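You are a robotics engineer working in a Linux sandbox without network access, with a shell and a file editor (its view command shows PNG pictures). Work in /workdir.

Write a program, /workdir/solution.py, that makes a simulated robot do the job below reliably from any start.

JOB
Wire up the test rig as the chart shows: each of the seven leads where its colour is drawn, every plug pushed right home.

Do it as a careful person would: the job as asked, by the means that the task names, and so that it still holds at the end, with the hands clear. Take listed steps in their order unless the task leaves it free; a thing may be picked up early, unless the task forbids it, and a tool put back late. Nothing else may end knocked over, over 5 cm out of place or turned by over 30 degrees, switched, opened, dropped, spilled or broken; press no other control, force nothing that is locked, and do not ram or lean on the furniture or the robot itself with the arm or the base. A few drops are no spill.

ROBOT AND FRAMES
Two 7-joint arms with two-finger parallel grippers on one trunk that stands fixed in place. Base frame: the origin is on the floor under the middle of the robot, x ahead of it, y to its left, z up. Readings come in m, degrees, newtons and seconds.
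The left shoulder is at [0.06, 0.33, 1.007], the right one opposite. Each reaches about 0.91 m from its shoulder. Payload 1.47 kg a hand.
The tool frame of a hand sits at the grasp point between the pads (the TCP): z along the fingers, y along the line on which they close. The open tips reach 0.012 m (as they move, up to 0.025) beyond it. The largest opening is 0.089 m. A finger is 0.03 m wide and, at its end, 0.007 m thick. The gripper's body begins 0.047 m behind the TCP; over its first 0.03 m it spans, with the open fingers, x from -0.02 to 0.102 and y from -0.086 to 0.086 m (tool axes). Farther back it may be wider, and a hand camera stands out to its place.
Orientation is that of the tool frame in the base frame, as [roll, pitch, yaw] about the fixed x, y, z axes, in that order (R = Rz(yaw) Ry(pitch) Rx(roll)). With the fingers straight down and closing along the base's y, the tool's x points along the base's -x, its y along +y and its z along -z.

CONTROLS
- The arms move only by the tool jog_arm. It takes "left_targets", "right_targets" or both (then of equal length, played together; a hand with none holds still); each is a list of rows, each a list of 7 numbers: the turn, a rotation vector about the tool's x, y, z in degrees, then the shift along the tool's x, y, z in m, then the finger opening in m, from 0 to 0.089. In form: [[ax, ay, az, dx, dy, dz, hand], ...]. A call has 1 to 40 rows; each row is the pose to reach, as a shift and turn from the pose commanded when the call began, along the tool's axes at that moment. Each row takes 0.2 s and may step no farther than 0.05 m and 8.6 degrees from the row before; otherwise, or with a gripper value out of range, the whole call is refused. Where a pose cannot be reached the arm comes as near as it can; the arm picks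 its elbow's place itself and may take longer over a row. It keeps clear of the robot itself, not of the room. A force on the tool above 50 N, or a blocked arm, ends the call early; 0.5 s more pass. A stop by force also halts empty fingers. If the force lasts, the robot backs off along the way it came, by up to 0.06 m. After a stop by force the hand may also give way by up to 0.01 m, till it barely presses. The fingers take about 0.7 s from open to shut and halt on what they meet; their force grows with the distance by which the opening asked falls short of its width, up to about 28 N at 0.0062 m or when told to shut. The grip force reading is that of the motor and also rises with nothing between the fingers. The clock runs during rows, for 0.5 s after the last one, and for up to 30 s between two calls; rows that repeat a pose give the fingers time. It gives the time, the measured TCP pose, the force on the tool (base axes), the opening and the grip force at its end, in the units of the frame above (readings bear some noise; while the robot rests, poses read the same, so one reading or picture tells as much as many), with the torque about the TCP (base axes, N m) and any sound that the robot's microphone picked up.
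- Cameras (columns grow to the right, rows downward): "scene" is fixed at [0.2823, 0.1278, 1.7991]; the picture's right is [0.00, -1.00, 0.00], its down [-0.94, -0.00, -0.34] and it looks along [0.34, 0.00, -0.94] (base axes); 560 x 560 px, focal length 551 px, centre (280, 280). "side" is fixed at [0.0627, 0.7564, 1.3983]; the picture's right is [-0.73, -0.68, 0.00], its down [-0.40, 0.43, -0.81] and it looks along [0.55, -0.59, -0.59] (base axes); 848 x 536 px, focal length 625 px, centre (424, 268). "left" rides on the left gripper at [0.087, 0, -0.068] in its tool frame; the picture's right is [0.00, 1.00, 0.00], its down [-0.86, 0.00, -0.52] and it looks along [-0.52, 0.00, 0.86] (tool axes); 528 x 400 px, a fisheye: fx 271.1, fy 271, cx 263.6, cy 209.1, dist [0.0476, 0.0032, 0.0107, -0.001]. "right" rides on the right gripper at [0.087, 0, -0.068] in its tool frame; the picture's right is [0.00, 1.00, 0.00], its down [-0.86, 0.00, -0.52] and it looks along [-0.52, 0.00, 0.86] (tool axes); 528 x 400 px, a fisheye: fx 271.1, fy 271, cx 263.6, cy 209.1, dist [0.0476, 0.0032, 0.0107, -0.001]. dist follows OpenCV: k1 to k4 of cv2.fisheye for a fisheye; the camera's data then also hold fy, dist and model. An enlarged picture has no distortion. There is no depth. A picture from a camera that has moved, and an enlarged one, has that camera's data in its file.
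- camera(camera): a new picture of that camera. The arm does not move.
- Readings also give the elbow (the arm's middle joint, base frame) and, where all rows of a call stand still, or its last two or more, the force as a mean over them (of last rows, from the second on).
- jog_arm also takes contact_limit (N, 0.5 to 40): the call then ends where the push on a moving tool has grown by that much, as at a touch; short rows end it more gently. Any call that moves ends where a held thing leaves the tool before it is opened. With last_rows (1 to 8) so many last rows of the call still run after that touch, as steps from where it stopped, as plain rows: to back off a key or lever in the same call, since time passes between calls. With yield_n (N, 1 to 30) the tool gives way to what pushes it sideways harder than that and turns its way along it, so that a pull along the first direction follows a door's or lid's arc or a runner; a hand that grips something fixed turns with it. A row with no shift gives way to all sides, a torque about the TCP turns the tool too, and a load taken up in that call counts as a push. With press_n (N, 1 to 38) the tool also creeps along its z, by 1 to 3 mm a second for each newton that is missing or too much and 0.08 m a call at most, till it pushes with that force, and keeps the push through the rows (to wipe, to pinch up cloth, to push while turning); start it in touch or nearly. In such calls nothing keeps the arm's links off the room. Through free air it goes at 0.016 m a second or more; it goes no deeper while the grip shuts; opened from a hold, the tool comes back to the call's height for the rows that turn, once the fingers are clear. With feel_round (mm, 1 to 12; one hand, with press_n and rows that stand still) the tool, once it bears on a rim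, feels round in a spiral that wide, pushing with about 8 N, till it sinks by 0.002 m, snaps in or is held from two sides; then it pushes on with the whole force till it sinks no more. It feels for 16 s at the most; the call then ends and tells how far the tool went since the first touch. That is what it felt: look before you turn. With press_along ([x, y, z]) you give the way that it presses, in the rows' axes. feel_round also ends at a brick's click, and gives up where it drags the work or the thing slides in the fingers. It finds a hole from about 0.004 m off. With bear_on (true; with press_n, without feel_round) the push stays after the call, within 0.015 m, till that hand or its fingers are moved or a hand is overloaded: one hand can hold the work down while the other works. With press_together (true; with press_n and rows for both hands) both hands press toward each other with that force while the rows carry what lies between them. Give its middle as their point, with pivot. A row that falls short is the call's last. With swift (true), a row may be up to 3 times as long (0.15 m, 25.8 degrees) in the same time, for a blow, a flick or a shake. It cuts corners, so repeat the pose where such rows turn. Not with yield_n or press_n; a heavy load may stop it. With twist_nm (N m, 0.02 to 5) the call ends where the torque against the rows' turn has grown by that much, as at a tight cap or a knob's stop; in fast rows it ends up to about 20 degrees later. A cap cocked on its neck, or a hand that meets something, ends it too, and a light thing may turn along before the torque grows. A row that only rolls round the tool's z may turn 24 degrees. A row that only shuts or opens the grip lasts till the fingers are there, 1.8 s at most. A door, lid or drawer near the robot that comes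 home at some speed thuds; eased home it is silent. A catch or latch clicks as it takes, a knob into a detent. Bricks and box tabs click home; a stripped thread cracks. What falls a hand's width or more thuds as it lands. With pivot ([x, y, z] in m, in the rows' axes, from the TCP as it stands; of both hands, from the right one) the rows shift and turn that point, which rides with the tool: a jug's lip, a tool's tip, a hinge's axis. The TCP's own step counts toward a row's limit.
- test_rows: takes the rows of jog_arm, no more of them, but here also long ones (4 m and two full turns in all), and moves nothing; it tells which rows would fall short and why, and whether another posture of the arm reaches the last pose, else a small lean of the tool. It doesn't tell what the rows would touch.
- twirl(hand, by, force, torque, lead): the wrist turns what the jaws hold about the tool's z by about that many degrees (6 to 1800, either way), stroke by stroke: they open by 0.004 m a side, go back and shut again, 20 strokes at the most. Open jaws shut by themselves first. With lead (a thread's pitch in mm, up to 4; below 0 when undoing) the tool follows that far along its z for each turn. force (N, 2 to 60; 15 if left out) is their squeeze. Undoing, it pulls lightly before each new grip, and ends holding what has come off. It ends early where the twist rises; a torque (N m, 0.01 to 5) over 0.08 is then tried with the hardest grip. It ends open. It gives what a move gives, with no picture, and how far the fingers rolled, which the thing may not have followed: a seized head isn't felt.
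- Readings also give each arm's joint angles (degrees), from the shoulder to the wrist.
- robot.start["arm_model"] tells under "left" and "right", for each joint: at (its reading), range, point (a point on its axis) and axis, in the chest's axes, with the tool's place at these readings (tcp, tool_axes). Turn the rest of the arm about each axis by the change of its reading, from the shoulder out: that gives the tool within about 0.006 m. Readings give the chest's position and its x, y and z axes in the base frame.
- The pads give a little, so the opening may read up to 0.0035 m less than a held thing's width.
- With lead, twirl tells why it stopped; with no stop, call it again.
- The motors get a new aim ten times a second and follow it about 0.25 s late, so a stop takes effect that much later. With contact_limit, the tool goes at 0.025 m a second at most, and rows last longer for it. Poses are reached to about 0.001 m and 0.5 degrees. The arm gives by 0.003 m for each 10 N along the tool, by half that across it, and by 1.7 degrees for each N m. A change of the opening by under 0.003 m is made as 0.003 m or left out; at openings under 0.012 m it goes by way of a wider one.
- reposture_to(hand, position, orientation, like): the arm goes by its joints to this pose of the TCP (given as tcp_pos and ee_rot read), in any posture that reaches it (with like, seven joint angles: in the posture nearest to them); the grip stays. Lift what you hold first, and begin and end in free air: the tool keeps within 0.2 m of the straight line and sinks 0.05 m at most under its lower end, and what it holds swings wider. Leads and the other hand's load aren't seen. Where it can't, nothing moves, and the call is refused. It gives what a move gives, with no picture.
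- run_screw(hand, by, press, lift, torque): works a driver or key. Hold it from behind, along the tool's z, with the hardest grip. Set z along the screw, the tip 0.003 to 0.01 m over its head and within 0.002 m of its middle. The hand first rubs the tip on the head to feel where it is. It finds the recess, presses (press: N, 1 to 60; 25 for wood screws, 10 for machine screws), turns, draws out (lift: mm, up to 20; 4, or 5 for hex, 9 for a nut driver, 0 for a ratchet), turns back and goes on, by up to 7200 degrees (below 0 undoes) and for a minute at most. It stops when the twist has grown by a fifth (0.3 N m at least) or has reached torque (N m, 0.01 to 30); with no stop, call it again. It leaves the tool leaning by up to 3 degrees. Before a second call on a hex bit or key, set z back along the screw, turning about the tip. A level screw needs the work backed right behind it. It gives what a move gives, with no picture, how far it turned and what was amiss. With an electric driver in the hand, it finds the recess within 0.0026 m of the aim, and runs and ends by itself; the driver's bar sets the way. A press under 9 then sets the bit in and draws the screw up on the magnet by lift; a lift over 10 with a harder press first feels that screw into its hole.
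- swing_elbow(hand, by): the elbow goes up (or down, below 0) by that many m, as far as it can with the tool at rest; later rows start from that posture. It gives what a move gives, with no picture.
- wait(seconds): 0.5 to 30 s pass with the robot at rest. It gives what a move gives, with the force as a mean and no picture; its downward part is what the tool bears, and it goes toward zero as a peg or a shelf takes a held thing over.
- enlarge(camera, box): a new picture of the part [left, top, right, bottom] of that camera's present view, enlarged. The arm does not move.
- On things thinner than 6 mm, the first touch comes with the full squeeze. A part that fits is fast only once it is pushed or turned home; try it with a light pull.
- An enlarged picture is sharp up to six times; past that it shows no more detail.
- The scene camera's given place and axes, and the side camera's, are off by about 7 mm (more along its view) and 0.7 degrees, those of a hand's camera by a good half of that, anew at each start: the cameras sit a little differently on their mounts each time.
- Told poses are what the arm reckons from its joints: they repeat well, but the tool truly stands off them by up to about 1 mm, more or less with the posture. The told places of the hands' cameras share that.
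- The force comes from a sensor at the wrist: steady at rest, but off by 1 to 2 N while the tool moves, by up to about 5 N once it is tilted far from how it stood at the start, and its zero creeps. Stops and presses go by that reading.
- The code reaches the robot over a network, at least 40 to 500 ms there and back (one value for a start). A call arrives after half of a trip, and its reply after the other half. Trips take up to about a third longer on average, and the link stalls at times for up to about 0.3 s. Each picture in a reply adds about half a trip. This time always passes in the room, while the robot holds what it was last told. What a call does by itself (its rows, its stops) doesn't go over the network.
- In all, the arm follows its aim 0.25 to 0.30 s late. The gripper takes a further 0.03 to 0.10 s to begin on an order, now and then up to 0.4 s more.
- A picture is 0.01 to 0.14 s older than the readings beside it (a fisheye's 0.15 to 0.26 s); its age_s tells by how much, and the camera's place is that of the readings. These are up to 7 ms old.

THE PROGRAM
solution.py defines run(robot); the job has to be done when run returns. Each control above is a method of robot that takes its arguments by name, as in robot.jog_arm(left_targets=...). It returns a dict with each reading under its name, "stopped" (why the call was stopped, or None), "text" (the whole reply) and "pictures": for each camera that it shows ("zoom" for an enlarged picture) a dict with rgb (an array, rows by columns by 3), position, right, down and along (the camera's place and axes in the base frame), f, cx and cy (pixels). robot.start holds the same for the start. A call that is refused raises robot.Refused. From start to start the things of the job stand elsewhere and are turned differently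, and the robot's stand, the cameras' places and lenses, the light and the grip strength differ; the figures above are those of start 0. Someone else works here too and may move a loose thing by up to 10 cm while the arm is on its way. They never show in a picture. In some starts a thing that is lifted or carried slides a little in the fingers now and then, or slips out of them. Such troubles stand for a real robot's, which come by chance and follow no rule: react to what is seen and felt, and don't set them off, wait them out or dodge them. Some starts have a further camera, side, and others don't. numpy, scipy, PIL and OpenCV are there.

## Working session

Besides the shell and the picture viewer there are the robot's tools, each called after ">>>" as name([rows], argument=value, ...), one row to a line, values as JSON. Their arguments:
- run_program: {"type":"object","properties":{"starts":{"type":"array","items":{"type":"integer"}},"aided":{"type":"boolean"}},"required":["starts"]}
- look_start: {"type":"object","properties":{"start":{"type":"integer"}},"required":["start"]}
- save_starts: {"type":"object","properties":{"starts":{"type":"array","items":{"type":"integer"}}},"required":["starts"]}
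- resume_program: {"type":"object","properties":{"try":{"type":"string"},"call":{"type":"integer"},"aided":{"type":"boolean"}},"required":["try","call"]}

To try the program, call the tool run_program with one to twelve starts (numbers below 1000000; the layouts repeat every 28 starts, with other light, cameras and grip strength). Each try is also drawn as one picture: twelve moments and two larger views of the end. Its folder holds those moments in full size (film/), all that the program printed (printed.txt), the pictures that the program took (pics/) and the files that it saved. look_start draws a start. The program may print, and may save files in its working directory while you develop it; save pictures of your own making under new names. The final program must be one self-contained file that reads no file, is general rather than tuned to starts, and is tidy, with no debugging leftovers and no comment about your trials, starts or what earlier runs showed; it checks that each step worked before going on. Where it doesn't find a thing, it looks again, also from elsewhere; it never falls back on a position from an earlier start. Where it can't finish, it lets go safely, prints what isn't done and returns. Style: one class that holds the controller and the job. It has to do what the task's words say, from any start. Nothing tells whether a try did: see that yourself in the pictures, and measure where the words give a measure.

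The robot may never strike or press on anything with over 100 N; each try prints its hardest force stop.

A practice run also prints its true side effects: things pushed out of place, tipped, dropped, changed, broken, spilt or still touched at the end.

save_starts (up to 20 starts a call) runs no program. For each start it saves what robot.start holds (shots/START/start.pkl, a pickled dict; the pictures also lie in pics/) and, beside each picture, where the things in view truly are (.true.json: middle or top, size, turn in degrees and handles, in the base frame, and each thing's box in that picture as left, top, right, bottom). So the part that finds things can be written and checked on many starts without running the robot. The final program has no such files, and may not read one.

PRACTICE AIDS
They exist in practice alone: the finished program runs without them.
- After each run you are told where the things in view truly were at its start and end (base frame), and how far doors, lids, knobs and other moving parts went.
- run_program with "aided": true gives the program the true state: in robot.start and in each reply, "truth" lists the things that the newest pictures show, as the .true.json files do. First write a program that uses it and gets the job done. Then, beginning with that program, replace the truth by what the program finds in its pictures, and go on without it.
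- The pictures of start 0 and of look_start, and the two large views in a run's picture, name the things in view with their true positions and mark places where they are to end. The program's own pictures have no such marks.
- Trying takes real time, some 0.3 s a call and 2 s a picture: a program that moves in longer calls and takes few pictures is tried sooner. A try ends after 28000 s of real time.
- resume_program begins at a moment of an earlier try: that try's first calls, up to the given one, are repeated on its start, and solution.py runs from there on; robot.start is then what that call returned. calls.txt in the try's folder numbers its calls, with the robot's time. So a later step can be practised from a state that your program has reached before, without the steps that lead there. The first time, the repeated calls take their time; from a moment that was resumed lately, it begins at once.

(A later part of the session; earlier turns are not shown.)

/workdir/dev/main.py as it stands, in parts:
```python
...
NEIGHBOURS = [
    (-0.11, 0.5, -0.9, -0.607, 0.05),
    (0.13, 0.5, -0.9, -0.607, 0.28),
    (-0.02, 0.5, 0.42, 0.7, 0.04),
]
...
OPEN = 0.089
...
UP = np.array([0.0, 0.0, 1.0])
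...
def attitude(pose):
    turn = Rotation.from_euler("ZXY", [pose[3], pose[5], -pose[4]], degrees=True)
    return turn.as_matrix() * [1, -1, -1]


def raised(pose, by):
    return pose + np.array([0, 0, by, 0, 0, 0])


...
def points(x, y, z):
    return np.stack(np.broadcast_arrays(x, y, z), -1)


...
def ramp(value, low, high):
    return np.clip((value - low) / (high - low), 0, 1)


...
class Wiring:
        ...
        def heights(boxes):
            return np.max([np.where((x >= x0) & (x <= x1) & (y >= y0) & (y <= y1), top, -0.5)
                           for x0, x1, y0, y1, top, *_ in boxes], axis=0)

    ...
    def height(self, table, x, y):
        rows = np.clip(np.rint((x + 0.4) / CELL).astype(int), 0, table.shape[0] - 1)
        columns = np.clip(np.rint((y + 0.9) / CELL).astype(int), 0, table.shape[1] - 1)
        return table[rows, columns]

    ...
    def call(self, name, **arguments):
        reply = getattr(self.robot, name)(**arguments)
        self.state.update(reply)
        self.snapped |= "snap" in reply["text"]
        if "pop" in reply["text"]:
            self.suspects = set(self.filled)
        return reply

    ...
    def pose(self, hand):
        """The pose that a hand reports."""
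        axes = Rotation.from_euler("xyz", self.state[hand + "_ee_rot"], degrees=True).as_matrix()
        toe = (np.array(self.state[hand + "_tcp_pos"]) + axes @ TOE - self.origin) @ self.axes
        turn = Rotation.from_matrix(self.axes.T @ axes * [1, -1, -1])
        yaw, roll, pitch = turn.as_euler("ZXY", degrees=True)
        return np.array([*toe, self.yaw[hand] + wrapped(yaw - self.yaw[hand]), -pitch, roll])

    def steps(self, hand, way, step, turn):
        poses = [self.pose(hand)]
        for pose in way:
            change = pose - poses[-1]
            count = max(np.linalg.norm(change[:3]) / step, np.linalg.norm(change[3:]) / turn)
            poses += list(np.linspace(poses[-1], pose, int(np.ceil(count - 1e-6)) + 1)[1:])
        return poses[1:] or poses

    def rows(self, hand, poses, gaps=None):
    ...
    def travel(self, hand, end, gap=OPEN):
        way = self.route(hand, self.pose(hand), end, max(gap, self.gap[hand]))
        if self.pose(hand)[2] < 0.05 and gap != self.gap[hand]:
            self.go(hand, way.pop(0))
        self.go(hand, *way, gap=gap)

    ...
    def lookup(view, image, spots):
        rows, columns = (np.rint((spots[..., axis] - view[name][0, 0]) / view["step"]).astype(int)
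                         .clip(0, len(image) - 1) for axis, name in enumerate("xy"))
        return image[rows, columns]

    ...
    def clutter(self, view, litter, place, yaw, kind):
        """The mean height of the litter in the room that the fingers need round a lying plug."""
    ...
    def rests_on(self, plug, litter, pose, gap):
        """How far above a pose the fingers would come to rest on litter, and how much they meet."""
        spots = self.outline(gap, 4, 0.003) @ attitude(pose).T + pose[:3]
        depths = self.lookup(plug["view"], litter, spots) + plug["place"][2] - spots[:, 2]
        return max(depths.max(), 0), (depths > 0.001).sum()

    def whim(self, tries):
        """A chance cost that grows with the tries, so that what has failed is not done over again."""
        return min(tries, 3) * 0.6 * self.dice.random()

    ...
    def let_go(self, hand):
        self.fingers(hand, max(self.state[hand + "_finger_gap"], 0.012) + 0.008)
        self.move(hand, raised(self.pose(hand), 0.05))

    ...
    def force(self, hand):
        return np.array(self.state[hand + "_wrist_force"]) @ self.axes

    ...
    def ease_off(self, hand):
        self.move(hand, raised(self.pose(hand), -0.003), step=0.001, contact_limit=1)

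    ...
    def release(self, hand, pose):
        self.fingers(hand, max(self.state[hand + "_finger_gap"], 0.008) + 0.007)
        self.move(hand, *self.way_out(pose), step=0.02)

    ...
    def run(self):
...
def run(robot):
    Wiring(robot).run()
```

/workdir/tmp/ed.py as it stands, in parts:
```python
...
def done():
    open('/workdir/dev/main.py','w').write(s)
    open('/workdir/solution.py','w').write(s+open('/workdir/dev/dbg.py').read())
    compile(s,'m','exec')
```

```bash
cd /workdir && sed -n 860,1369p dev/main.py
```

```text
        body = np.array([along * forward + across * sideways
                         for along in (-0.012, 0.012, 0.028) for across in (-0.002, 0.002)])
        for angle in range(-120, 121, 30):
            way = 0.035 * heading(plug["yaw"] + angle)[0]
            x, y, _ = (place + body[:, None] + np.linspace(0.3 * way, way, 5)).T
            if ((self.height(self.ground, x, y) <= place[2]) & (self.height(self.ground, x, y) >= 0)).all():
                x, y, _ = (place + way + body[:, None] + 0.025 * np.array([sideways, -sideways])).T
                ways.append((abs(angle) / 150 + self.whim(tries) + 3 * (self.height(self.ground, x, y) > 0).mean()
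                             + 1000 * self.clutter(plug["view"], litter, place + way, plug["yaw"], kind), way))
        for (cost, way), turn, lean, roll, aside in product(
                ways, (0, 90, 180, 270), (0, -15, 15), (0, -12, 12), (0, 0.35, -0.35, 0.7, -0.7)):
            pose = np.array([0, 0, 0, self.hand_yaw(hand, plug["yaw"] + turn), lean, roll], float)
            spots = self.outline(0) @ attitude(pose).T
            sole = spots[spots[:, 2] < spots[:, 2].min() + 0.0005]
            offset = aside * max(np.ptp(sole @ sideways) / 2, 0.004)
            pose[:3] = place + offset * sideways + PLUGS[kind][1] * UP - sole.mean(0)
            end = pose + [*way, 0, 0, 0]
            if self.fits(hand, pose, 0, table) and self.fits(hand, end, 0, table):
                drags.append((cost + self.whim(tries) + abs(lean) / 40 + abs(roll) / 20 + abs(aside) + abs(pose[3]) / 500
                              + np.sqrt(self.rests_on(plug, litter, raised(pose, -0.002), 0)[1]) / 3, pose, end))
        for _, pose, end in sorted(drags, key=lambda drag: drag[0])[:30:3]:
            if self.can_follow(hand, [raised(pose, 0.06), pose, end]):
                self.travel(hand, raised(pose, 0.02), 0)
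                met = self.touch_down(hand, pose, -0.006)
                self.move(hand, raised(pose, met - 0.0013), raised(end, met - 0.0013), step=0.0015,
                          contact_limit=12)
                self.go(hand, raised(self.pose(hand), 0.05))
                return True
        return False

    # ---------------------------------------------------------------- measuring a plug in the fingers

    @staticmethod
    def silhouette(kind, roll, slope, step):
        """Masks of an upright plug's body, its metal and the whole, with the tip in their middle."""
        width, thickness, length, tip = PLUGS[kind]
        turn = Rotation.from_euler("z", roll, degrees=True)
        body = turn.apply(list(product((-thickness / 2, thickness / 2), (-width / 2, width / 2),
                                       (tip, tip + length))))
        rim = np.array([heading(yaw)[0] for yaw in range(0, 360, 30)])
        metal = turn.apply(rim * (*TIPS[kind][::-1], 0) / 2)
        parts = [body, np.vstack([metal + 0.001 * UP, metal + tip * UP]),
                 np.vstack([0.0037 * rim + (tip + length) * UP, 0.0028 * rim + (tip + length + 0.008) * UP])]
        size = np.rint(np.array([0.016, 0.064]) / step).astype(int)
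        mask, masks = np.zeros(2 * size + 1, np.uint8), []
        for part in parts:
            flat = (part[:, ::2] - part[:, 1:2] * slope) / step + size
            cv2.fillConvexPoly(mask, cv2.convexHull(np.rint(flat[:, ::-1]).astype(np.int32)), 1)
            masks.append(mask.astype(np.float32))
        return masks[0], masks[1] - masks[0], masks[2]

    def fit_held(self, picture, pose, gap, colour, kind, rolls, expected, reach):
        """The score, lean, tip and roll of the plug whose outline fits a picture of the fingers best."""
        step, eye, fits = 0.00025, picture["position"], []
        u, v = mesh(-0.036, 0.022, -reach - 0.013, 0.025, step)
        table, wanted = self.table[picture["hand"]], np.array(TINTS.get(colour, (-0.07, 0.15)))
        for lean in np.arange(28, min(expected + 15, 80), 2):
            axes = attitude(pose) @ attitude([0, 0, 0, 0, lean, 0]).T
            plane = pose[:3] + points(u, 0, v) @ axes.T
            sight = (pose[:3] - 0.02 * UP - eye) @ axes
            image = cv2.GaussianBlur(shades(sample(picture, plane)), (0, 0), 1.2)
            near, both = (self.hidden(eye, eye + far * (plane[::4, ::4] - eye), pose, gap).astype(np.uint8)
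                          for far in (1, 2))
            disc = np.ones((3, 3), np.uint8)
            blind = cv2.dilate(near, disc) | cv2.morphologyEx(both, cv2.MORPH_GRADIENT, disc)
            shown = 1 - blind.repeat(4, 0).repeat(4, 1)[:len(u), :len(u.T)]
            light, tint = image[..., 0] - table[0], image[..., 1:] - table[1:]
            like = ramp(np.linalg.norm(tint - wanted, axis=-1) / (0.2 + 0.45 * np.linalg.norm(wanted)), 1, 0.5)
            like *= {"black": ramp(light, -0.3, -0.7), "white": ramp(light, -1.05, -0.7)}.get(colour, 1)
            bare = ramp(np.linalg.norm(tint, axis=-1), 0.3, 0.15) * ramp(abs(light + 0.65), 0.6, 0.35)
            unlike = [((1 - part) * shown).astype(np.float32) for part in (like, bare)]
            edges = []
            for axis, window in enumerate(((13, 1), (1, 7))):
                change = np.linalg.norm(cv2.blur(np.gradient(image, axis=axis), window), axis=-1)
                edges.append(((change / (change + 0.012) - 0.4) * shown).astype(np.float32))
            for roll in rolls:
                body, metal, whole = self.silhouette(kind, roll, sight[::2] / sight[1], step)
                score = sum(cv2.filter2D(edge, -1, np.maximum(*(abs(np.gradient(mask, axis=axis))
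                                                                for mask in (body, whole))),
                                         borderType=cv2.BORDER_CONSTANT) for axis, edge in enumerate(edges))
                for wrong, mask in zip(unlike, (body / 0.006, metal / 0.003)):
                    score -= cv2.filter2D(wrong, -1, mask * step, borderType=cv2.BORDER_CONSTANT)
                score[(u < -0.02) | (u > 0.002) | (abs(v + reach) > 0.009)] = -np.inf
                cell = np.unravel_index(score.argmax(), score.shape)
                fits.append((score[cell] * step - 0.00015 * min(abs(lean - expected), 14),
                             lean, np.array([u[cell], 0, v[cell]]), roll))
        return max(fits, key=lambda fit: fit[0])

    def gauge(self, hand, socket):
        """Shows the held plug to the other hand's camera, and tells how it sits in the fingers.

        That is the lean at which it hangs upright, the way from the toe to its tip, and its roll.
        """
        side, kind = SIDE[hand], SOCKETS[socket][3]
        x, y = (0.02, 0.145) if self.tether(socket) else (max(-0.01, 0.49 - self.origin[0]), 0.195)
        pose = np.array([x, MIDDLE + y * side, 0.215, -12 * side, 55, 0])
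        if self.pose(hand)[4] < 0:
            # Tipping the hand over by the joints keeps the wrist from flipping as it straightens.
            self.travel(hand, pose - [0, 0, 0, 0, 50, 0], 0)
            if not self.reposture(hand, pose, LEANING):
                self.reposture(hand, pose, [*self.state[hand + "_joint angles"][:3], *LEANING[3:]])
        if self.pose(hand)[4] < 50 or np.linalg.norm((self.pose(hand) - pose)[:3]) > 0.01:
            self.travel(hand, pose, 0)
        pose, gap = self.pose(hand), self.state[hand + "_finger_gap"]
        rolls = self.rolls(hand, kind)
        if not rolls:
            raise RuntimeError("the plug has slipped")
        picture = self.placed(self.photograph(OTHER[hand], pose[:3] - 0.02 * UP, 0.055))
        lean, reach = self.hold[0], self.hold[1] + PLUGS[kind][3]
        score, lean, tip, roll = self.fit_held(picture, pose, gap, COLOURS[socket], kind, rolls, lean, reach)
        if score < 0.0105 or tip[0] > -0.0005:
            raise RuntimeError("the plug is not held well")
        return lean, tip, roll

    def rolls(self, hand, kind):
        """How a plug may be rolled between the fingers, going by their opening."""
        width, thickness = PLUGS[kind][:2]
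        gap, corner = self.state[hand + "_finger_gap"], np.degrees(np.arctan2(thickness, width))
        for across, rolls in ((width, [0]), (thickness, [90]), (np.hypot(width, thickness), [corner, -corner])):
            if abs(gap - across) < 0.0012:
                return rolls
        return []

    # ---------------------------------------------------------------- plugging in

    def tether(self, socket):
        """The socket in which the other end of this socket's lead stands, or None."""
        return next((name for name in LEADS[COLOURS[socket]] if name in self.filled), None)

    def slant_pose(self, hand, plug, behind=0.028, slant=SLANTS[0]):
        """The pose that grips a lying plug to push it in, with the toe that far behind its front."""
        toe = plug["place"] + (PLUGS[plug["kind"]][2] / 2 - behind) * heading(plug["yaw"])[0]
        return np.array([*toe, self.hand_yaw(hand, plug["yaw"]), -slant, 0])

    def socket_pose(self, hand, socket, lean, tip, roll, tries=0, tilts=(0,)):
        """The pose in which the tip of a held plug touches a socket, or None if there is no room."""
        width, thickness, _, length = PLUGS[SOCKETS[socket][3]]
        table, outline = self.obstacles(margin=False), self.outline(thickness if roll == 90 else width)
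        yaws = (*np.roll((0, 15, -15), tries), 30, -30) if width == thickness else (-roll, 180 - roll)
        for tilt, yaw in product(tilts, yaws):
            toe = self.sockets[socket] - Rotation.from_euler("ZY", [yaw, tilt], degrees=True).apply(tip)
            pose = np.array([*toe, yaw, lean - tilt, 0])
            if (abs(yaw) <= 90 and self.in_reach(hand, pose, 0.015)
                    and self.clearance(raised(pose, -0.4 * length), outline, table) > 0):
                return pose
        return None

    def reach_for(self, hand, pose, gap, highest):
        """Lowers the open fingers round a plug; returns how far above the pose they come to rest."""
        self.travel(hand, raised(pose, 0.025), gap)
        met = self.touch_down(hand, pose)
        if met > highest:
            raise RuntimeError("something lies under the fingers")
        return met

    def square_up(self, hand, kind, slant):
        """Grips a plug anew from the side till it no longer jams corner to corner."""
        width = PLUGS[kind][0]
        for roll in (12, -12):
            if len(self.rolls(hand, kind)) < 2:
                return
            askew = slant + [*0.008 * heading(slant[3])[0], 0, 0, roll]
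            self.fingers(hand, width + 0.01)
            self.go(hand, raised(slant, 0.007), raised(askew, 0.009))
            self.touch_down(hand, raised(askew, 0.003))
            self.fingers(hand, self.fingers(hand, 0) + 0.0015)
            self.go(hand, raised(slant, 0.004))
            self.touch_down(hand, slant)
            self.fingers(hand, 0)

    def let_go(self, hand):
        self.fingers(hand, max(self.state[hand + "_finger_gap"], 0.012) + 0.008)
        self.move(hand, raised(self.pose(hand), 0.05))

    def shove(self, hand, *shifts):
        """Shifts the gripping hand on from its last aim; returns the force that it then meets."""
        axes = attitude(self.pose(hand))
        rows = [[0, 0, 0, *(shift @ axes).tolist(), 0] for shift in (*shifts, shifts[-1])]
        self.call("jog_arm", **{hand + "_targets": rows})
        return self.force(hand)

    def force(self, hand):
        return np.array(self.state[hand + "_wrist_force"]) @ self.axes

    def plumb(self, hand):
        """The way to aim for a push straight down, since the arm creeps forward under load."""
        return 0.25 * heading(self.pose(hand)[3])[0] - UP

    def bear_down(self, hand, socket, zero, engaged=False):
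        """Pushes harder step by step till the plug snaps in, bears on the rim or is stuck, and eases off.

        Returns how low the hand came under load, and whether the plug is home. It is if it gave
        way as it snapped in, which it does not with a cable under it.
        """
        start, home = self.pose(hand)[:3], self.snapped
        leap = -1 if "phone" in socket else 0.00165 if SOCKETS[socket][3] in ("A", "C") else 0.0025
        for _ in range(16):
            force, moved = self.force(hand) - zero, self.pose(hand)[:3] - start
            if force[2] > (19 if (engaged or moved[2] < -0.0007) and not self.snapped else 11.5):
                break
            snapped = self.snapped
            step = 0.0025 * (self.plumb(hand) if force[2] > 1.5 else -UP)
            drift = moved - np.clip(moved, -0.001, 0.001)
            force = self.shove(hand, step + (0.0003 * force - drift) * (1 - UP)) - zero
            if self.snapped and not snapped:
                home = force[2] < 14.5 or moved[2] + start[2] - self.pose(hand)[2] > leap
            if moved[2] < -0.022:
                break
        lowest, snapped = self.pose(hand)[2], self.snapped
        self.ease_off(hand)
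        if self.snapped and not snapped:
            home = lowest - self.pose(hand)[2] > leap - 0.001
        return lowest, home

    def ease_off(self, hand):
        self.move(hand, raised(self.pose(hand), -0.003), step=0.001, contact_limit=1)

    def peck(self, hand, socket, mouth, zero):
        """Feels for the hole by setting the tip down here and there, never dragging it, and pushes.

        Returns how deep the plug went, and whether it is home.
        """
        guess = np.median(self.misses[hand], axis=0)
        met = self.move(hand, raised(mouth, -0.004), step=0.001, contact_limit=2)
        if not met and SOCKETS[socket][3] != "banana":
            return 0, False
        start, plumb = self.pose(hand), self.plumb(hand)
        aim = free = np.zeros(3)
        rim, spacing = start[2], 0.0009 if SOCKETS[socket][3] in ("A", "C") else 0.0016
        spots = [spacing * np.array([x + y % 2 / 2, 0.87 * y, 0]) for x, y in product(range(-4, 5), repeat=2)]
        spots.sort(key=lambda spot: np.hypot(spot[0], 1.2 * spot[1]))
        for index, spot in enumerate(spots[:37 if "phone" in socket else 19]):
            spot = spot + (rim - start[2]) * UP
            way = [spot + 0.003 * plumb, spot + 0.0055 * plumb]
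            if index:
                way = [free, free + 0.003 * UP, *[spot + rise * UP for rise in (0.003, 0.002, 0.0007, 0)], *way]
            force = self.shove(hand, *(point - aim for point in way)) - zero
            aim, free, height = way[-1], spot, self.pose(hand)[2]
            if rim - height > 0.0006 or force[2] < 2:
                aside = self.pose(hand)[1] - mouth[1]
                lowest, home = self.bear_down(hand, socket, zero)
                if home:
                    self.misses[hand].append(guess + (spot[0], aside))
                if self.snapped or height - lowest > 0.0007:
                    return rim - lowest, home
                aim = free = (self.pose(hand) - start)[:3]
                rim = self.pose(hand)[2]
            elif index:
                rim = max(rim, height)
        self.ease_off(hand)
        return 0, False

    def approach(self, hand, socket, over):
        """Carries a plug to a pose over its socket, with the elbow clear of the robot's body."""
        if socket in LEAD_INS and not self.tether(socket):
            way = [np.array([*place, over[2] + 0.012, 0, 48, 0]) for place in LEAD_INS[socket]]
            self.go(hand, *way, over, step=0.03)
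        else:
            self.travel(hand, over, 0)
        if over[0] < 0.05 and self.state[hand + "_elbow"][2] < self.state["chest position"][2] + 0.2:
            self.call("swing_elbow", hand=hand, by=0.2)

    def sweep(self, hand, mouth, tries):
        """Pushes cables away from a socket, with the held plug's tip just above the face."""
        heights = []
        for ahead in (0.012, -0.012):
            spot = mouth + [ahead, 0, 0, 0, 0, 0]
            self.move(hand, raised(spot, 0.009), step=0.008)
            heights.append(self.touch_down(hand, spot))
            self.move(hand, raised(spot, 0.009), step=0.008)
        middle = raised(mouth, min(heights) + 0.0008)
        angles = np.radians(np.arange(0, 361, 30) + 180 * tries)
        ring = [middle + [0.022 * np.cos(angle), 0.009 * np.sin(angle), 0, 0, 0, 0] for angle in angles]
        self.move(hand, raised(middle, 0.008), middle, *ring, step=0.005, contact_limit=4)
        self.move(hand, raised(self.pose(hand), 0.01), raised(mouth, 0.01), step=0.008)

    def push_in(self, hand, socket, mouth, tries):
        """Pushes the gripped plug home from over its socket; tells whether it snapped in."""
        place, kind = self.sockets[socket], SOCKETS[socket][3]
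        forward, sideways = heading(mouth[3])
        mouth = mouth + [*np.median(self.misses[hand], axis=0), 0, 0, 0, 0]
        self.approach(hand, socket, raised(mouth, 0.03))
        if tries and "phone" not in socket:
            self.sweep(hand, mouth, tries)
        if self.move(hand, raised(mouth, 0.005), step=0.005, contact_limit=4):
            return False
        self.snapped, zero = False, self.force(hand)
        depth, home = self.peck(hand, socket, mouth, zero)
        toe = place - 0.012 * forward + 0.032 * UP + ((self.pose(hand)[:3] - place) @ sideways) * sideways
        firm = np.array([*toe, mouth[3], 60, 0])
        if 0.0025 < depth < PLUGS[kind][3] + 0.004 and not home:
            # A new grip is straighter, and high enough to keep the fingertips off any cable.
            blocked = self.snapped
            self.fingers(hand, self.state[hand + "_finger_gap"] + 0.004)
            self.move(hand, raised(firm, 0.004), step=0.005)
            self.fingers(hand, 0)
            self.hold = 60, 0.033
            home = not blocked and self.bear_down(hand, socket, zero, engaged=True)[1]
        if home:
            self.filled[socket] = firm
        return home

    @staticmethod
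    def way_out(pose):
        """Poses that draw the hand off a standing plug and out from under its cable."""
        back = heading(pose[3])[0]
        return [pose + [*out * back + up * UP, 0, lean, 0]
                for out, up, lean in ((0.028, 0.015, -10), (0.065, 0.125, -35))]

    def release(self, hand, pose):
        self.fingers(hand, max(self.state[hand + "_finger_gap"], 0.008) + 0.007)
        self.move(hand, *self.way_out(pose), step=0.02)

    def pull_out(self, hand):
        """Draws the gripped plug out; the pop that this may make is no other plug's."""
        suspects = self.suspects
        self.move(hand, raised(self.pose(hand), 0.03), step=0.005)
        self.suspects = suspects

    def hoist(self, hand):
        """Lifts the held lead clear and lowers it so that its far end comes to lie out on the table."""
        pose = self.pose(hand)
        high = self.station(0.53, pose[1] - MIDDLE, 0.5, 0, 60)
        out = np.array([-0.02, MIDDLE + 0.36 * SIDE[hand], 0.5, 0, 30, 0])
        if not self.move(hand, raised(pose, 0.12), high, out, step=0.01, contact_limit=7):
            self.move(hand, raised(out, -0.22), step=0.02)

    def deliver(self, hand, socket, slant):
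        """Plugs in what the hand holds; if that fails, lays it down in the given pose."""
        trouble = "the plug did not go in"
        try:
            if COLOURS[socket] in self.astray and not self.tether(socket):
                self.gauge(hand, socket)
                self.hoist(hand)
                self.astray.remove(COLOURS[socket])
            for tries in range(3):
                mouth = self.socket_pose(hand, socket, *self.gauge(hand, socket), tries, (0, 4, 8))
                if mouth is None or abs(mouth[3]) > 30 and not self.can_follow(
                        hand, self.route(hand, self.pose(hand), mouth, 0)):
                    raise RuntimeError("the plug sits badly in the fingers")
                if self.push_in(hand, socket, mouth, tries):
                    break
                self.pull_out(hand)
        except RuntimeError as error:
            trouble = str(error)
        if socket in self.filled:
            self.release(hand, self.filled[socket])
            return
        if self.state[hand + "_finger_gap"] > 0.001:
            over = raised(slant, 0.04) - [*0.02 * heading(slant[3])[0], 0, 0, 0]
            self.move(hand, *self.route(hand, self.pose(hand), over, 0), raised(slant, 0.025))
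            self.touch_down(hand, slant)
        raise RuntimeError(trouble)

    def take(self, hand, plug, socket, tries):
        """Grips a plug where it lies and plugs it in; False if there is no room for that."""
        kind, (_, thickness, _, tip) = SOCKETS[socket][3], PLUGS[plug["kind"]]
        if plug["kind"].split()[0] != kind:
            return False
        roll, gap = 0 if plug["kind"] == kind else 90, PLUGS[kind][0] + 0.01
        litter, lowest = self.litter(plug["view"], plug), PLUGS[kind][1] - 0.007
        flat = kind in ("A", "C") and not roll
        # The fingers must end above the socket; they can reach down past the front of a phone.
        holds = [(slant, 0.022 if flat and "phone" in socket and slant > 20
                  else 0.03 * np.cos(np.radians(slant)) + (0.0005 if flat else 0.002))
                 for slant in np.roll(SLANTS, -tries - (flat and "phone" not in socket))]
        if kind == "banana" and tries % 4 == 2:
            # A grip far forward avoids a cable that curls round the plug's tail.
            holds.insert(0, (SLANTS[0], 0.02))
        for slant, behind in holds:
            grip = self.slant_pose(hand, plug, behind, slant)
            mouth = self.socket_pose(hand, socket, 90 - slant, [-thickness / 2, 0, -behind - tip], roll)
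            if (mouth is not None and self.fits(hand, grip, gap, self.obstacles())
                    and all(self.rests_on(plug, litter, grip, opening)[0] < lowest
                            for opening in (gap - 0.006, gap + 0.002))
                    and self.can_follow(hand, [raised(grip, 0.06), grip, raised(grip, 0.1)])):
                break
        else:
            return False
        met = self.reach_for(hand, grip, gap, thickness - 0.0055)
        self.fingers(hand, 0)
        self.square_up(hand, kind, raised(grip, met))
        if not self.rolls(hand, kind):
            raise RuntimeError("the fingers do not hold the plug alone")
        self.hold = 90 - slant, behind
        self.deliver(hand, socket, grip)
        return True

    def regrip(self, hand, socket):
        """Grips the plug that stands in a socket, or finds that it has gone."""
        pose, kind = self.filled[socket], SOCKETS[socket][3]
        near, far = self.way_out(pose)
        self.rest(hand)
        self.travel(hand, far, PLUGS[kind][0] + 0.01)
        self.go(hand, near, pose, step=0.02)
        if self.fingers(hand, 0) < 0.005:
            del self.filled[socket]
        if not self.rolls(hand, kind):
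            self.release(hand, pose)
            raise RuntimeError("no plug was to be gripped in the socket")

    def press_again(self, hand, socket):
        """Makes sure that a plug which may have been pulled loose is home."""
        self.snapped = False
        self.regrip(hand, socket)
        self.bear_down(hand, socket, self.force(hand), engaged=True)
        self.release(hand, self.filled[socket])

    def lay_anew(self, hand, socket):
        """Pulls a plug, lays the far end of its lead out on the table and plugs it in again."""
        self.regrip(hand, socket)
        del self.filled[socket]
        self.pull_out(hand)
        self.hoist(hand)
        self.hold = 60, 0.032
        self.deliver(hand, socket, np.array([-0.04, MIDDLE + 0.3 * SIDE[hand], 0, -30 * SIDE[hand], -30, 0]))

    # ---------------------------------------------------------------- the job

    def attempt(self, hand, what, action, *arguments):
        """Runs a step; where it fails, says so and frees the hand."""
        try:
            return action(hand, *arguments)
        except (RuntimeError, self.robot.Refused) as trouble:
            print(f"{what}: {trouble}")
            self.let_go(hand)
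            return True

    def work_on(self, hand, socket, used):
        """Plugs in a loose end, or moves it if it lies badly; False if it is not to be found or had."""
        self.rest(hand)
        colour, tether = COLOURS[socket], self.sockets[self.tether(socket) or socket]
        kinds = {SOCKETS[name][3] for name in LEADS[colour] if name not in self.filled}
        wide, plugs = self.find_plugs(hand, colour, kinds, SOCKETS[socket][3])
        plugs.sort(key=lambda plug: (plug["kind"] not in kinds, SIDE[hand] * plug["place"][1]))
        means = {"take": lambda plug, tries: self.take(hand, plug, socket, tries),
                 "shift": lambda plug, tries: self.shift(hand, plug, wide, tether, tries),
                 "nudge": lambda plug, tries: self.nudge(hand, plug, tries)}
        flat = plugs and plugs[0]["kind"] in kinds
        order = ("take", "shift", "nudge") if flat else ("shift", "take", "nudge")
        ranks = {name: used.count(name) // 2 for name in order}
        ranks["take"] = 99 * (used[-2:] == ["take", "take"])
        # An end that lies close to the rig is dealt with before the other end drags it even closer,
        # but of two ends side by side it is the outer one that can make room.
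        close = 0.205
        if len(plugs) > 1 and adjacent(*plugs[:2]) and used.count("shift") % 2 == 0:
            plugs.sort(key=lambda plug: -SIDE[hand] * plug["place"][1])
            close = 0
        for name, plug in sorted(product(order, plugs), key=lambda choice: (
                ranks[choice[0]], abs(choice[1]["place"][1] - MIDDLE) > close)):
            used.append(name)
            if means[name](plug, used.count(name) - 1):
                return True
            used.pop()
        return False

    def mend(self, hand, colour=None):
        """After a pop, presses this hand's plugs again till it finds the loose one, this colour first."""
        own = [name for arm, sockets in STAGES for name in sockets if arm == hand]
        for name in sorted(own, key=lambda name: COLOURS[name] != colour):
            if name in self.suspects and name in self.filled:
                self.suspects.remove(name)
                self.attempt(hand, f"{COLOURS[name]} in {name}", self.press_again, name)
                if self.snapped or name not in self.filled:
                    self.suspects = set()

    def fill(self, hand, socket, used):
        """Tries one means after another to get the right plug into a socket."""
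        colour, tether = COLOURS[socket], self.tether(socket)
        for _ in range(9):
            acted = self.attempt(hand, f"{colour} to {socket}", self.work_on, socket, used)
            self.mend(hand, colour)
            if socket in self.filled or self.tether(socket) != tether:
                return
            if not acted:
                break
        if not tether:
            self.astray.add(colour)
        elif "phone" not in tether:
            used.append("lay anew")
            self.attempt(hand, f"{colour} lead", self.lay_anew, tether)
            self.mend(hand, colour)

    def wire(self, hand, sockets):
        """Fills sockets lead by lead, while the other hand's camera looks on."""
        side, rounds, used = SIDE[hand], Counter(), {name: [] for name in sockets}
        self.travel(OTHER[hand], np.array([0, MIDDLE - 0.155 * side, 0.25, 90 * side, 65, 0]))
        self.mend(hand)
        while waiting := [name for name in sockets if name not in self.filled and rounds[name] < 3]:
            socket = min((name for name in waiting if COLOURS[name] == COLOURS[waiting[0]]),
                         key=lambda name: rounds[name])
            rounds[socket] += 1
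            self.fill(hand, socket, used[socket])

    def run(self):
        try:
            self.survey()
            for hand, sockets in STAGES * 3:
                if any(name not in self.filled or name in self.suspects for name in sockets):
                    self.attempt(hand, f"{hand} side", self.wire, sockets)
                    for arm in SIDE:
                        self.attempt(arm, "going aside", self.rest)
        except (RuntimeError, self.robot.Refused) as trouble:
            print(f"Stopped: {trouble}")
        missing = [name for name in SOCKETS if name not in self.filled]
        print("Not plugged in: " + ", ".join(missing) if missing else "All leads are plugged in.")


def run(robot):
    Wiring(robot).run()
```

```bash
cd /workdir && cat dev/dbg.py; cat tmp/ed.py
```

```text
import time as _time, pickle as _pickle, traceback as _tb, sys as _sys
def _callers(n=8):
    f=_sys._getframe(2); out=[]
    while f and len(out)<n: out.append(f.f_code.co_name); f=f.f_back
    return out
CAP=3200
SKIP=()
class Dbg(Wiring):
    def __init__(s, robot):
        s.f=open('log.txt','w'); s.n=0; s.k=0; s.t0=_time.time(); s.tag='survey'
        super().__init__(robot)
    def log(s,*a):
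        with np.printoptions(precision=4,suppress=True,linewidth=200): print(*a,file=s.f,flush=True)
    def call(s,name,**kw):
        if _time.time()-s.t0>CAP: raise KeyError('time cap')
        who=[f for f in _callers() if f not in('move','go','call','travel','attempt')][:2]
        try: r=super().call(name,**kw)
        except Exception as e: s.log('  REFUSED',name,who,e); raise
        s.n+=1
        h=kw.get('hand') or kw.get('camera') or ('left' if 'left_targets' in kw else 'right')
        if name in('camera','enlarge') or h not in SIDE:
            s.truth=r.get('truth'); return r
        p=s.pose(h)
        extra=[l for l in r['text'].split('\n') if not l.startswith(('clock','left_','right_','chest','left joints','right joints'))]
        s.log(f"  {s.n} t={r.get('clock'):.0f} {'<'.join(who)} {h[0]} [{p[0]*1e3:.1f} {p[1]*1e3:.1f} {p[2]*1e3:.1f} | {p[3]:.0f} {p[4]:.1f} {p[5]:.0f}] F={s.state[h+'_wrist_force']} gap={s.state[h+'_finger_gap']*1e3:.1f} q={[round(x) for x in s.state[h+'_joint angles']]+[round(s.state[h+'_elbow'][2],2)]}",*[e[:170] for e in extra if not e.startswith('stops so far')])
        return r
    def can_follow(s,hand,way):
        tr=s.robot.test_rows; txt=['refused']
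        class R:
            Refused=s.robot.Refused
            def test_rows(_,**k):
                r=tr(**k); txt[0]=r['text']; return r
        real,s.robot=s.robot,R()
        try: ok=super().can_follow(hand,way)
        finally: s.robot=real
        s.n+=1
        if not ok: s.log('  cannot follow',np.round(way[-1],2),txt[0][txt[0].find('(row'):][:70])
        return ok
    def photograph(s,hand,about=None,radius=None,tag=None):
        p=super().photograph(hand,about,radius); s.k+=1
        tag=tag or _callers()[0]
        d={k:v for k,v in p.items() if k!='rgb'}
        d.update(table=s.table,origin=s.origin,rig_axes=s.axes,mount=s.mount[hand],about=about,job=s.tag,filled=set(s.filled),truth=getattr(s,'truth',None),png=cv2.imencode('.png',p['rgb'])[1])
        _pickle.dump(d,open(f'p{s.k:03d}_{tag}.pkl','wb')); s.log(f'  pic {s.k} {tag}')
        return p
    def survey(s):
        super().survey(); s.log('RIG',s.origin,np.degrees(np.arctan2(s.axes[1,0],s.axes[0,0])),s.mount)
    def detect(s,*a):
        r=super().detect(*a)
        s.log('  detect',*[f"({p['place'][0]*1e3:.0f},{p['place'][1]*1e3:.0f},{p['place'][2]*1e3:.0f} {p['yaw']} {p['kind'][:3].replace(' o','e')} {p['score']:.2f})" for p in r]); return r
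    def _m(s,name,hand,plug,*a):
        s.log('>>',name,plug['kind'],np.round(plug['place']*1e3),plug['yaw'])
        r=getattr(super(),name)(hand,plug,*a)
        if not r: s.log('   no way')
        return r
    def take(s,*a): return s._m('take',*a)
    def shift(s,*a): return s._m('shift',*a)
    def nudge(s,*a): return s._m('nudge',*a)
    def wire(s,hand,sockets):
        if hand not in SKIP: return super().wire(hand,sockets)
    def press_again(s,*a):
        s.log('>> press_again',a[1]); s.trace=[]; s.mouth=s.filled[a[1]]; s.zero=np.zeros(3)
        try: return super().press_again(*a)
        finally: s.log('  AGAIN',' '.join(s.trace))
    def lay_anew(s,*a): s.log('>> lay_anew',a[1]); return super().lay_anew(*a)
    def work_on(s,hand,socket,used):
        colour=COLOURS[socket]
        if s.tag!=(colour,socket) or not used:
            s.tag=(colour,socket); s.log('==',colour,socket,'call',s.n,'real',round(_time.time()-s.t0))
        _pickle.dump({k:v for k,v in s.__dict__.items() if k in('origin','axes','mount','gap','yaw','filled','joints','n','k','misses','table')},open(f'state_{s.n:04d}.pkl','wb'))
        if not hasattr(s,'lensed'): s.lensed=1; _pickle.dump(s.lens,open('lens.pkl','wb'))
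        return super().work_on(hand,socket,used)
    def fit_held(s,picture,pose,gap,colour,kind,rolls,expected,reach):
        _pickle.dump((pose,gap,kind,rolls,expected,reach),open(f'p{s.k:03d}_gauge.arg','wb'))
        r=super().fit_held(picture,pose,gap,colour,kind,rolls,expected,reach); tr=''
        c0=pose[:3]+attitude(pose)@attitude([0,0,0,0,r[1],0]).T@(r[2]+[0,0,(PLUGS[kind][2]+PLUGS[kind][3])/2])
        for x in s.truth or []:
            c=(np.array(x['centre'])-s.origin)@s.axes if 'plug' in x['name'] else 9
            if np.linalg.norm(c-pose[:3])<0.04: tr=f"true tilt {x['tilt']} vs {abs(r[1]-pose[4]):.0f} err {np.round((c0-c)*1e3,1)}"
        s.log(f'  held {r[0]*1e3:.0f} lean {r[1]:.0f}/{expected:.0f} tip {r[2][0]*1e3:.1f} {r[2][2]*1e3:.1f} roll {r[3]:.0f}',tr)
        return r
    def shove(s,hand,*a):
        lg=s.log; s.log=lambda *a:None; sn=s.snapped
        try: F=super().shove(hand,*a)
        finally: del s.log
        d=(s.pose(hand)[:3]-s.mouth[:3])*1e3; F0=F-s.zero
        s.trace.append((f"({d[0]:.1f},{d[1]:.1f})" if len(a)>1 or (s.snapped and not sn) or F0[2]>18 else '')+f"{-d[2]:.1f}:{F0[2]:.0f}"+('*' if s.snapped and not sn else ''))
        return F
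    def force(s,hand):
        F=super().force(hand)
        if _callers()[0]=='push_in': s.zero=F
        return F
    def push_in(s,hand,socket,mouth,tries):
        s.mouth=mouth; s.trace=[]
        try: ok=super().push_in(hand,socket,mouth,tries)
        finally: s.log('  PUSH',socket,f'L{mouth[4]:.0f}','OK' if socket in s.filled else 'FAIL',' '.join(s.trace),'miss',np.round(s.misses[hand][-1]*1e3,1))
        return ok
    def ease_off(s,hand):
        s.trace.append('|'); return super().ease_off(hand)
_print=print
def print(*a,**k):
    if 'file' in k: return _print(*a,**k)
    _W.log('!!',*a)
    if str(a[0]).startswith(('Not plugged','All leads')): _print(*a)
def run(robot):
    global _W
    _W=w=Dbg(robot)
    try: w.run()
    except Exception: w.log(_tb.format_exc()); _print(_tb.format_exc()[-60:])
    w.log('END real',round(_time.time()-w.t0))
def _truth(w,h,pt=None):
    w.call('camera',camera=h); P=w.pose(h)[:3] if pt is None else pt
    for t in w.truth or []:
        c=(np.array(t['centre'])-w.origin)@w.axes if 'plug' in t['name'] else 9
        if np.linalg.norm(c-P)<0.035: return f"rel {np.round((c-P)*1e3,1)} z {t['centre'][2]} tilt {t['tilt']}"
def _heard(r): return ' '.join(l[7:] for l in r['text'].split('\n') if l.startswith('heard'))
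def _went(r): return ' '.join(l[l.find('['):] for l in r['text'].split('\n') if 'went' in l)
s=open('/workdir/dev/main.py').read()
def rep(a,b):
    global s
    assert s.count(a)>=1,a
    s=s.replace(a,b)
def between(a,b,new):
    global s
    i=s.index(a); j=s.index(b,i); s=s[:i]+new+s[j:]
def done():
    open('/workdir/dev/main.py','w').write(s)
    open('/workdir/solution.py','w').write(s+open('/workdir/dev/dbg.py').read())
    compile(s,'m','exec')
```

```bash
cd /workdir && cat > tmp/e50.py <<'EOF'
import sys
sys.path.insert(0,'tmp'); from ed import rep, between, done
rep('''        self.solid = np.maximum(ndimage.maximum_filter(np.max([low, heights(NEIGHBOURS), chart], axis=0), 3), phones)
''','''        fixtures = np.max([low, heights(NEIGHBOURS), chart], axis=0)
        self.solid = np.maximum(ndimage.maximum_filter(fixtures, 3), phones)
''')
rep('''                for yaw, leans in ((-165, (-16, -28)), (-150, (12, 2, -8, -20, -35)), (-110, (8, -4, -16, -28)),
                                   (-75, (-12, -24)), (-35, (18, 8, 30, 42)), (10, (45, 55))):
''','''                for yaw, leans in ((-165, (-16, -28)), (-150, (12, 2, -8, -20, -35)),
                                   (-110, (8, -4, -16, -28)), (-75, (-12, -24)),
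                                   (-35, (18, 8, 30, 42)), (10, (45, 55))):
''')
rep('''                ways.append((abs(angle) / 150 + self.whim(tries) + 3 * (self.height(self.ground, x, y) > 0).mean()
                             + 1000 * self.clutter(plug["view"], litter, place + way, plug["yaw"], kind), way))
''','''                crowding = (3 * (self.height(self.ground, x, y) > 0).mean()
                            + 1000 * self.clutter(plug["view"], litter, place + way, plug["yaw"], kind))
                ways.append((abs(angle) / 150 + self.whim(tries) + crowding, way))
''')
rep('''                drags.append((cost + self.whim(tries) + abs(lean) / 40 + abs(roll) / 20 + abs(aside) + abs(pose[3]) / 500
                              + np.sqrt(self.rests_on(plug, litter, raised(pose, -0.002), 0)[1]) / 3, pose, end))
''','''                askew = abs(lean) / 40 + abs(roll) / 20 + abs(aside) + abs(pose[3]) / 500
                caught = self.rests_on(plug, litter, raised(pose, -0.002), 0)[1]
                drags.append((cost + self.whim(tries) + askew + np.sqrt(caught) / 3, pose, end))
''')
rep('''            like = ramp(np.linalg.norm(tint - wanted, axis=-1) / (0.2 + 0.45 * np.linalg.norm(wanted)), 1, 0.5)
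''','''            unlikeness = np.linalg.norm(tint - wanted, axis=-1) / (0.2 + 0.45 * np.linalg.norm(wanted))
            like = ramp(unlikeness, 1, 0.5)
''')
rep('''        for across, rolls in ((width, [0]), (thickness, [90]), (np.hypot(width, thickness), [corner, -corner])):
''','''        diagonal = np.hypot(width, thickness)
        for across, rolls in ((width, [0]), (thickness, [90]), (diagonal, [corner, -corner])):
''')
rep('''                way = [free, free + 0.003 * UP, *[spot + rise * UP for rise in (0.003, 0.002, 0.0007, 0)], *way]
''','''                descent = [spot + rise * UP for rise in (0.003, 0.002, 0.0007, 0)]
                way = [free, free + 0.003 * UP, *descent, *way]
''')
def doc(sig, text, ind=8):
    rep(sig+'\n', sig+'\n'+' '*ind+'"""'+text+'"""\n')
doc('def attitude(pose):','The tool\'s axes in a pose, as columns.',4)
doc('    def call(self, name, **arguments):','Calls a control, and notes its readings and the sounds that it heard.')
doc('    def steps(self, hand, way, step, turn):','The way from the hand\'s pose through these poses, cut into short steps.')
doc('    def rows(self, hand, poses, gaps=None):','The argument of jog_arm that plays these poses.')
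doc('    def travel(self, hand, end, gap=OPEN):','Goes to a pose by a way high over the rig.')
doc('    def lookup(view, image, spots):','The values of a view\'s map at these points.')
doc('    def let_go(self, hand):','Opens the fingers a little and lifts them clear.')
doc('    def force(self, hand):','The force on a hand, in the rig\'s frame.')
doc('    def ease_off(self, hand):','Takes the load off a hand and leaves it in light touch.')
doc('    def release(self, hand, pose):','Lets go of a standing plug.')
doc('    def run(self):','Does the job, going back to whatever is left over, and says what is not done.')
rep('def rows(self, hand, poses, gaps=None):','def rows(self, hand, poses):')
rep('''        for pose, gap in zip(poses, gaps or [self.gap[hand]] * len(poses)):
''','''        for pose in poses:
''')
rep('''*(there - place) @ axes, gap)])''','''*(there - place) @ axes, self.gap[hand])])''')
done()
EOF
grep -n "self.rows(" dev/main.py; python tmp/e50.py && awk 'length>110{print FILENAME": "FNR": "length}' dev/main.py; python -m pyflakes dev/main.py 2>&1 | head; ls; ls shots | head -50; cat shots/1/pics/*scene*.true.json | head -60
```

```text
316:            rows = self.rows(hand, part + part[-1:])
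360:            reply = self.robot.test_rows(**self.rows(hand, poses))
python3.13: No module named pyflakes
dev
pics
runs
shots
solution.py
start0
tmp
0
1
10
11
12
13
14
15
16
17
18
19
2
20
21
22
23
24
25
26
27
3
4
5
6
7
8
9
{"time_s": 0.0, "things": [{"name": "black lead", "centre": [0.607, 0.377, 0.753], "corners": [[0.509, 0.364, 0.756], [0.519, 0.332, 0.756], [0.69, 0.389, 0.752], [0.685, 0.412, 0.752]], "top_z": 0.756, "box": [269, 177, 358, 199]}, {"name": "black plug", "centre": [0.479, 0.355, 0.756], "size": [0.012, 0.012, 0.048], "yaw": -73.0, "tilt": 90, "foot_top_z": [0.75, 0.762], "box": [243, 174, 269, 181]}, {"name": "black plug", "centre": [0.489, 0.323, 0.756], "size": [0.012, 0.012, 0.048], "yaw": -73.0, "tilt": 90, "foot_top_z": [0.75, 0.762], "box": [242, 189, 269, 196]}, {"name": "red lead", "centre": [0.678, 0.469, 0.754], "corners": [[0.579, 0.464, 0.756], [0.586, 0.432, 0.756], [0.763, 0.477, 0.752], [0.758, 0.503, 0.752]], "top_z": 0.756, "box": [315, 147, 405, 173]}, {"name": "red plug", "centre": [0.549, 0.458, 0.756], "size": [0.012, 0.012, 0.048], "yaw": -79.0, "tilt": 90, "foot_top_z": [0.75, 0.762], "box": [290, 142, 317, 151]}, {"name": "red plug", "centre": [0.556, 0.425, 0.756], "size": [0.012, 0.012, 0.048], "yaw": -78.0, "tilt": 90, "foot_top_z": [0.75, 0.762], "box": [288, 156, 315, 165]}, {"name": "yellow lead", "centre": [0.572, 0.465, 0.753], "corners": [[0.473, 0.465, 0.756], [0.479, 0.432, 0.756], [0.659, 0.464, 0.752], [0.651, 0.492, 0.752]], "top_z": 0.756, "box": [267, 131, 356, 163]}, {"name": "yellow plug", "centre": [0.443, 0.46, 0.756], "size": [0.012, 0.012, 0.048], "yaw": -80.0, "tilt": 90, "foot_top_z": [0.75, 0.762], "box": [244, 126, 270, 135]}, {"name": "yellow plug", "centre": [0.448, 0.427, 0.756], "size": [0.012, 0.012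, 0.048], "yaw": -80.0, "tilt": 90, "foot_top_z": [0.75, 0.762], "box": [241, 140, 267, 149]}, {"name": "grey lead", "centre": [0.695, 0.613, 0.753], "corners": [[0.595, 0.606, 0.756], [0.603, 0.573, 0.756], [0.785, 0.619, 0.752], [0.778, 0.645, 0.752]], "top_z": 0.756, "box": [343, 94, 432, 119]}, {"name": "grey plug", "centre": [0.57, 0.6, 0.756], "size": [0.012, 0.012, 0.038], "yaw": -76.0, "tilt": 90, "foot_top_z": [0.75, 0.762], "box": [324, 90, 345, 98]}, {"name": "grey plug", "centre": [0.578, 0.567, 0.756], "size": [0.012, 0.012, 0.038], "yaw": -76.0, "tilt": 90, "foot_top_z": [0.75, 0.762], "box": [323, 104, 344, 112]}, {"name": "white lead", "centre": [0.594, -0.075, 0.752], "corners": [[0.494, -0.055, 0.754], [0.491, -0.089, 0.754], [0.683, -0.091, 0.752], [0.683, -0.065, 0.752]], "top_z": 0.755, "box": [177, 365, 279, 420]}, {"name": "white plug", "centre": [0.47, -0.055, 0.754], "size": [0.017, 0.009, 0.035], "yaw": -91.0, "tilt": 90, "foot_top_z": [0.75, 0.759], "box": [165, 355, 187, 368]}, {"name": "white plug", "centre": [0.469, -0.089, 0.754], "size": [0.013, 0.008, 0.03], "yaw": -91.0, "tilt": 90, "foot_top_z": [0.75, 0.758], "box": [159, 373, 178, 383]}, {"name": "blue lead", "centre": [0.616, -0.158, 0.752], "corners": [[0.512, -0.168, 0.754], [0.707, -0.174, 0.752], [0.708, -0.15, 0.752], [0.517, -0.135, 0.754]], "top_z": 0.755, "box": [171, 409, 276, 469]}]}
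```

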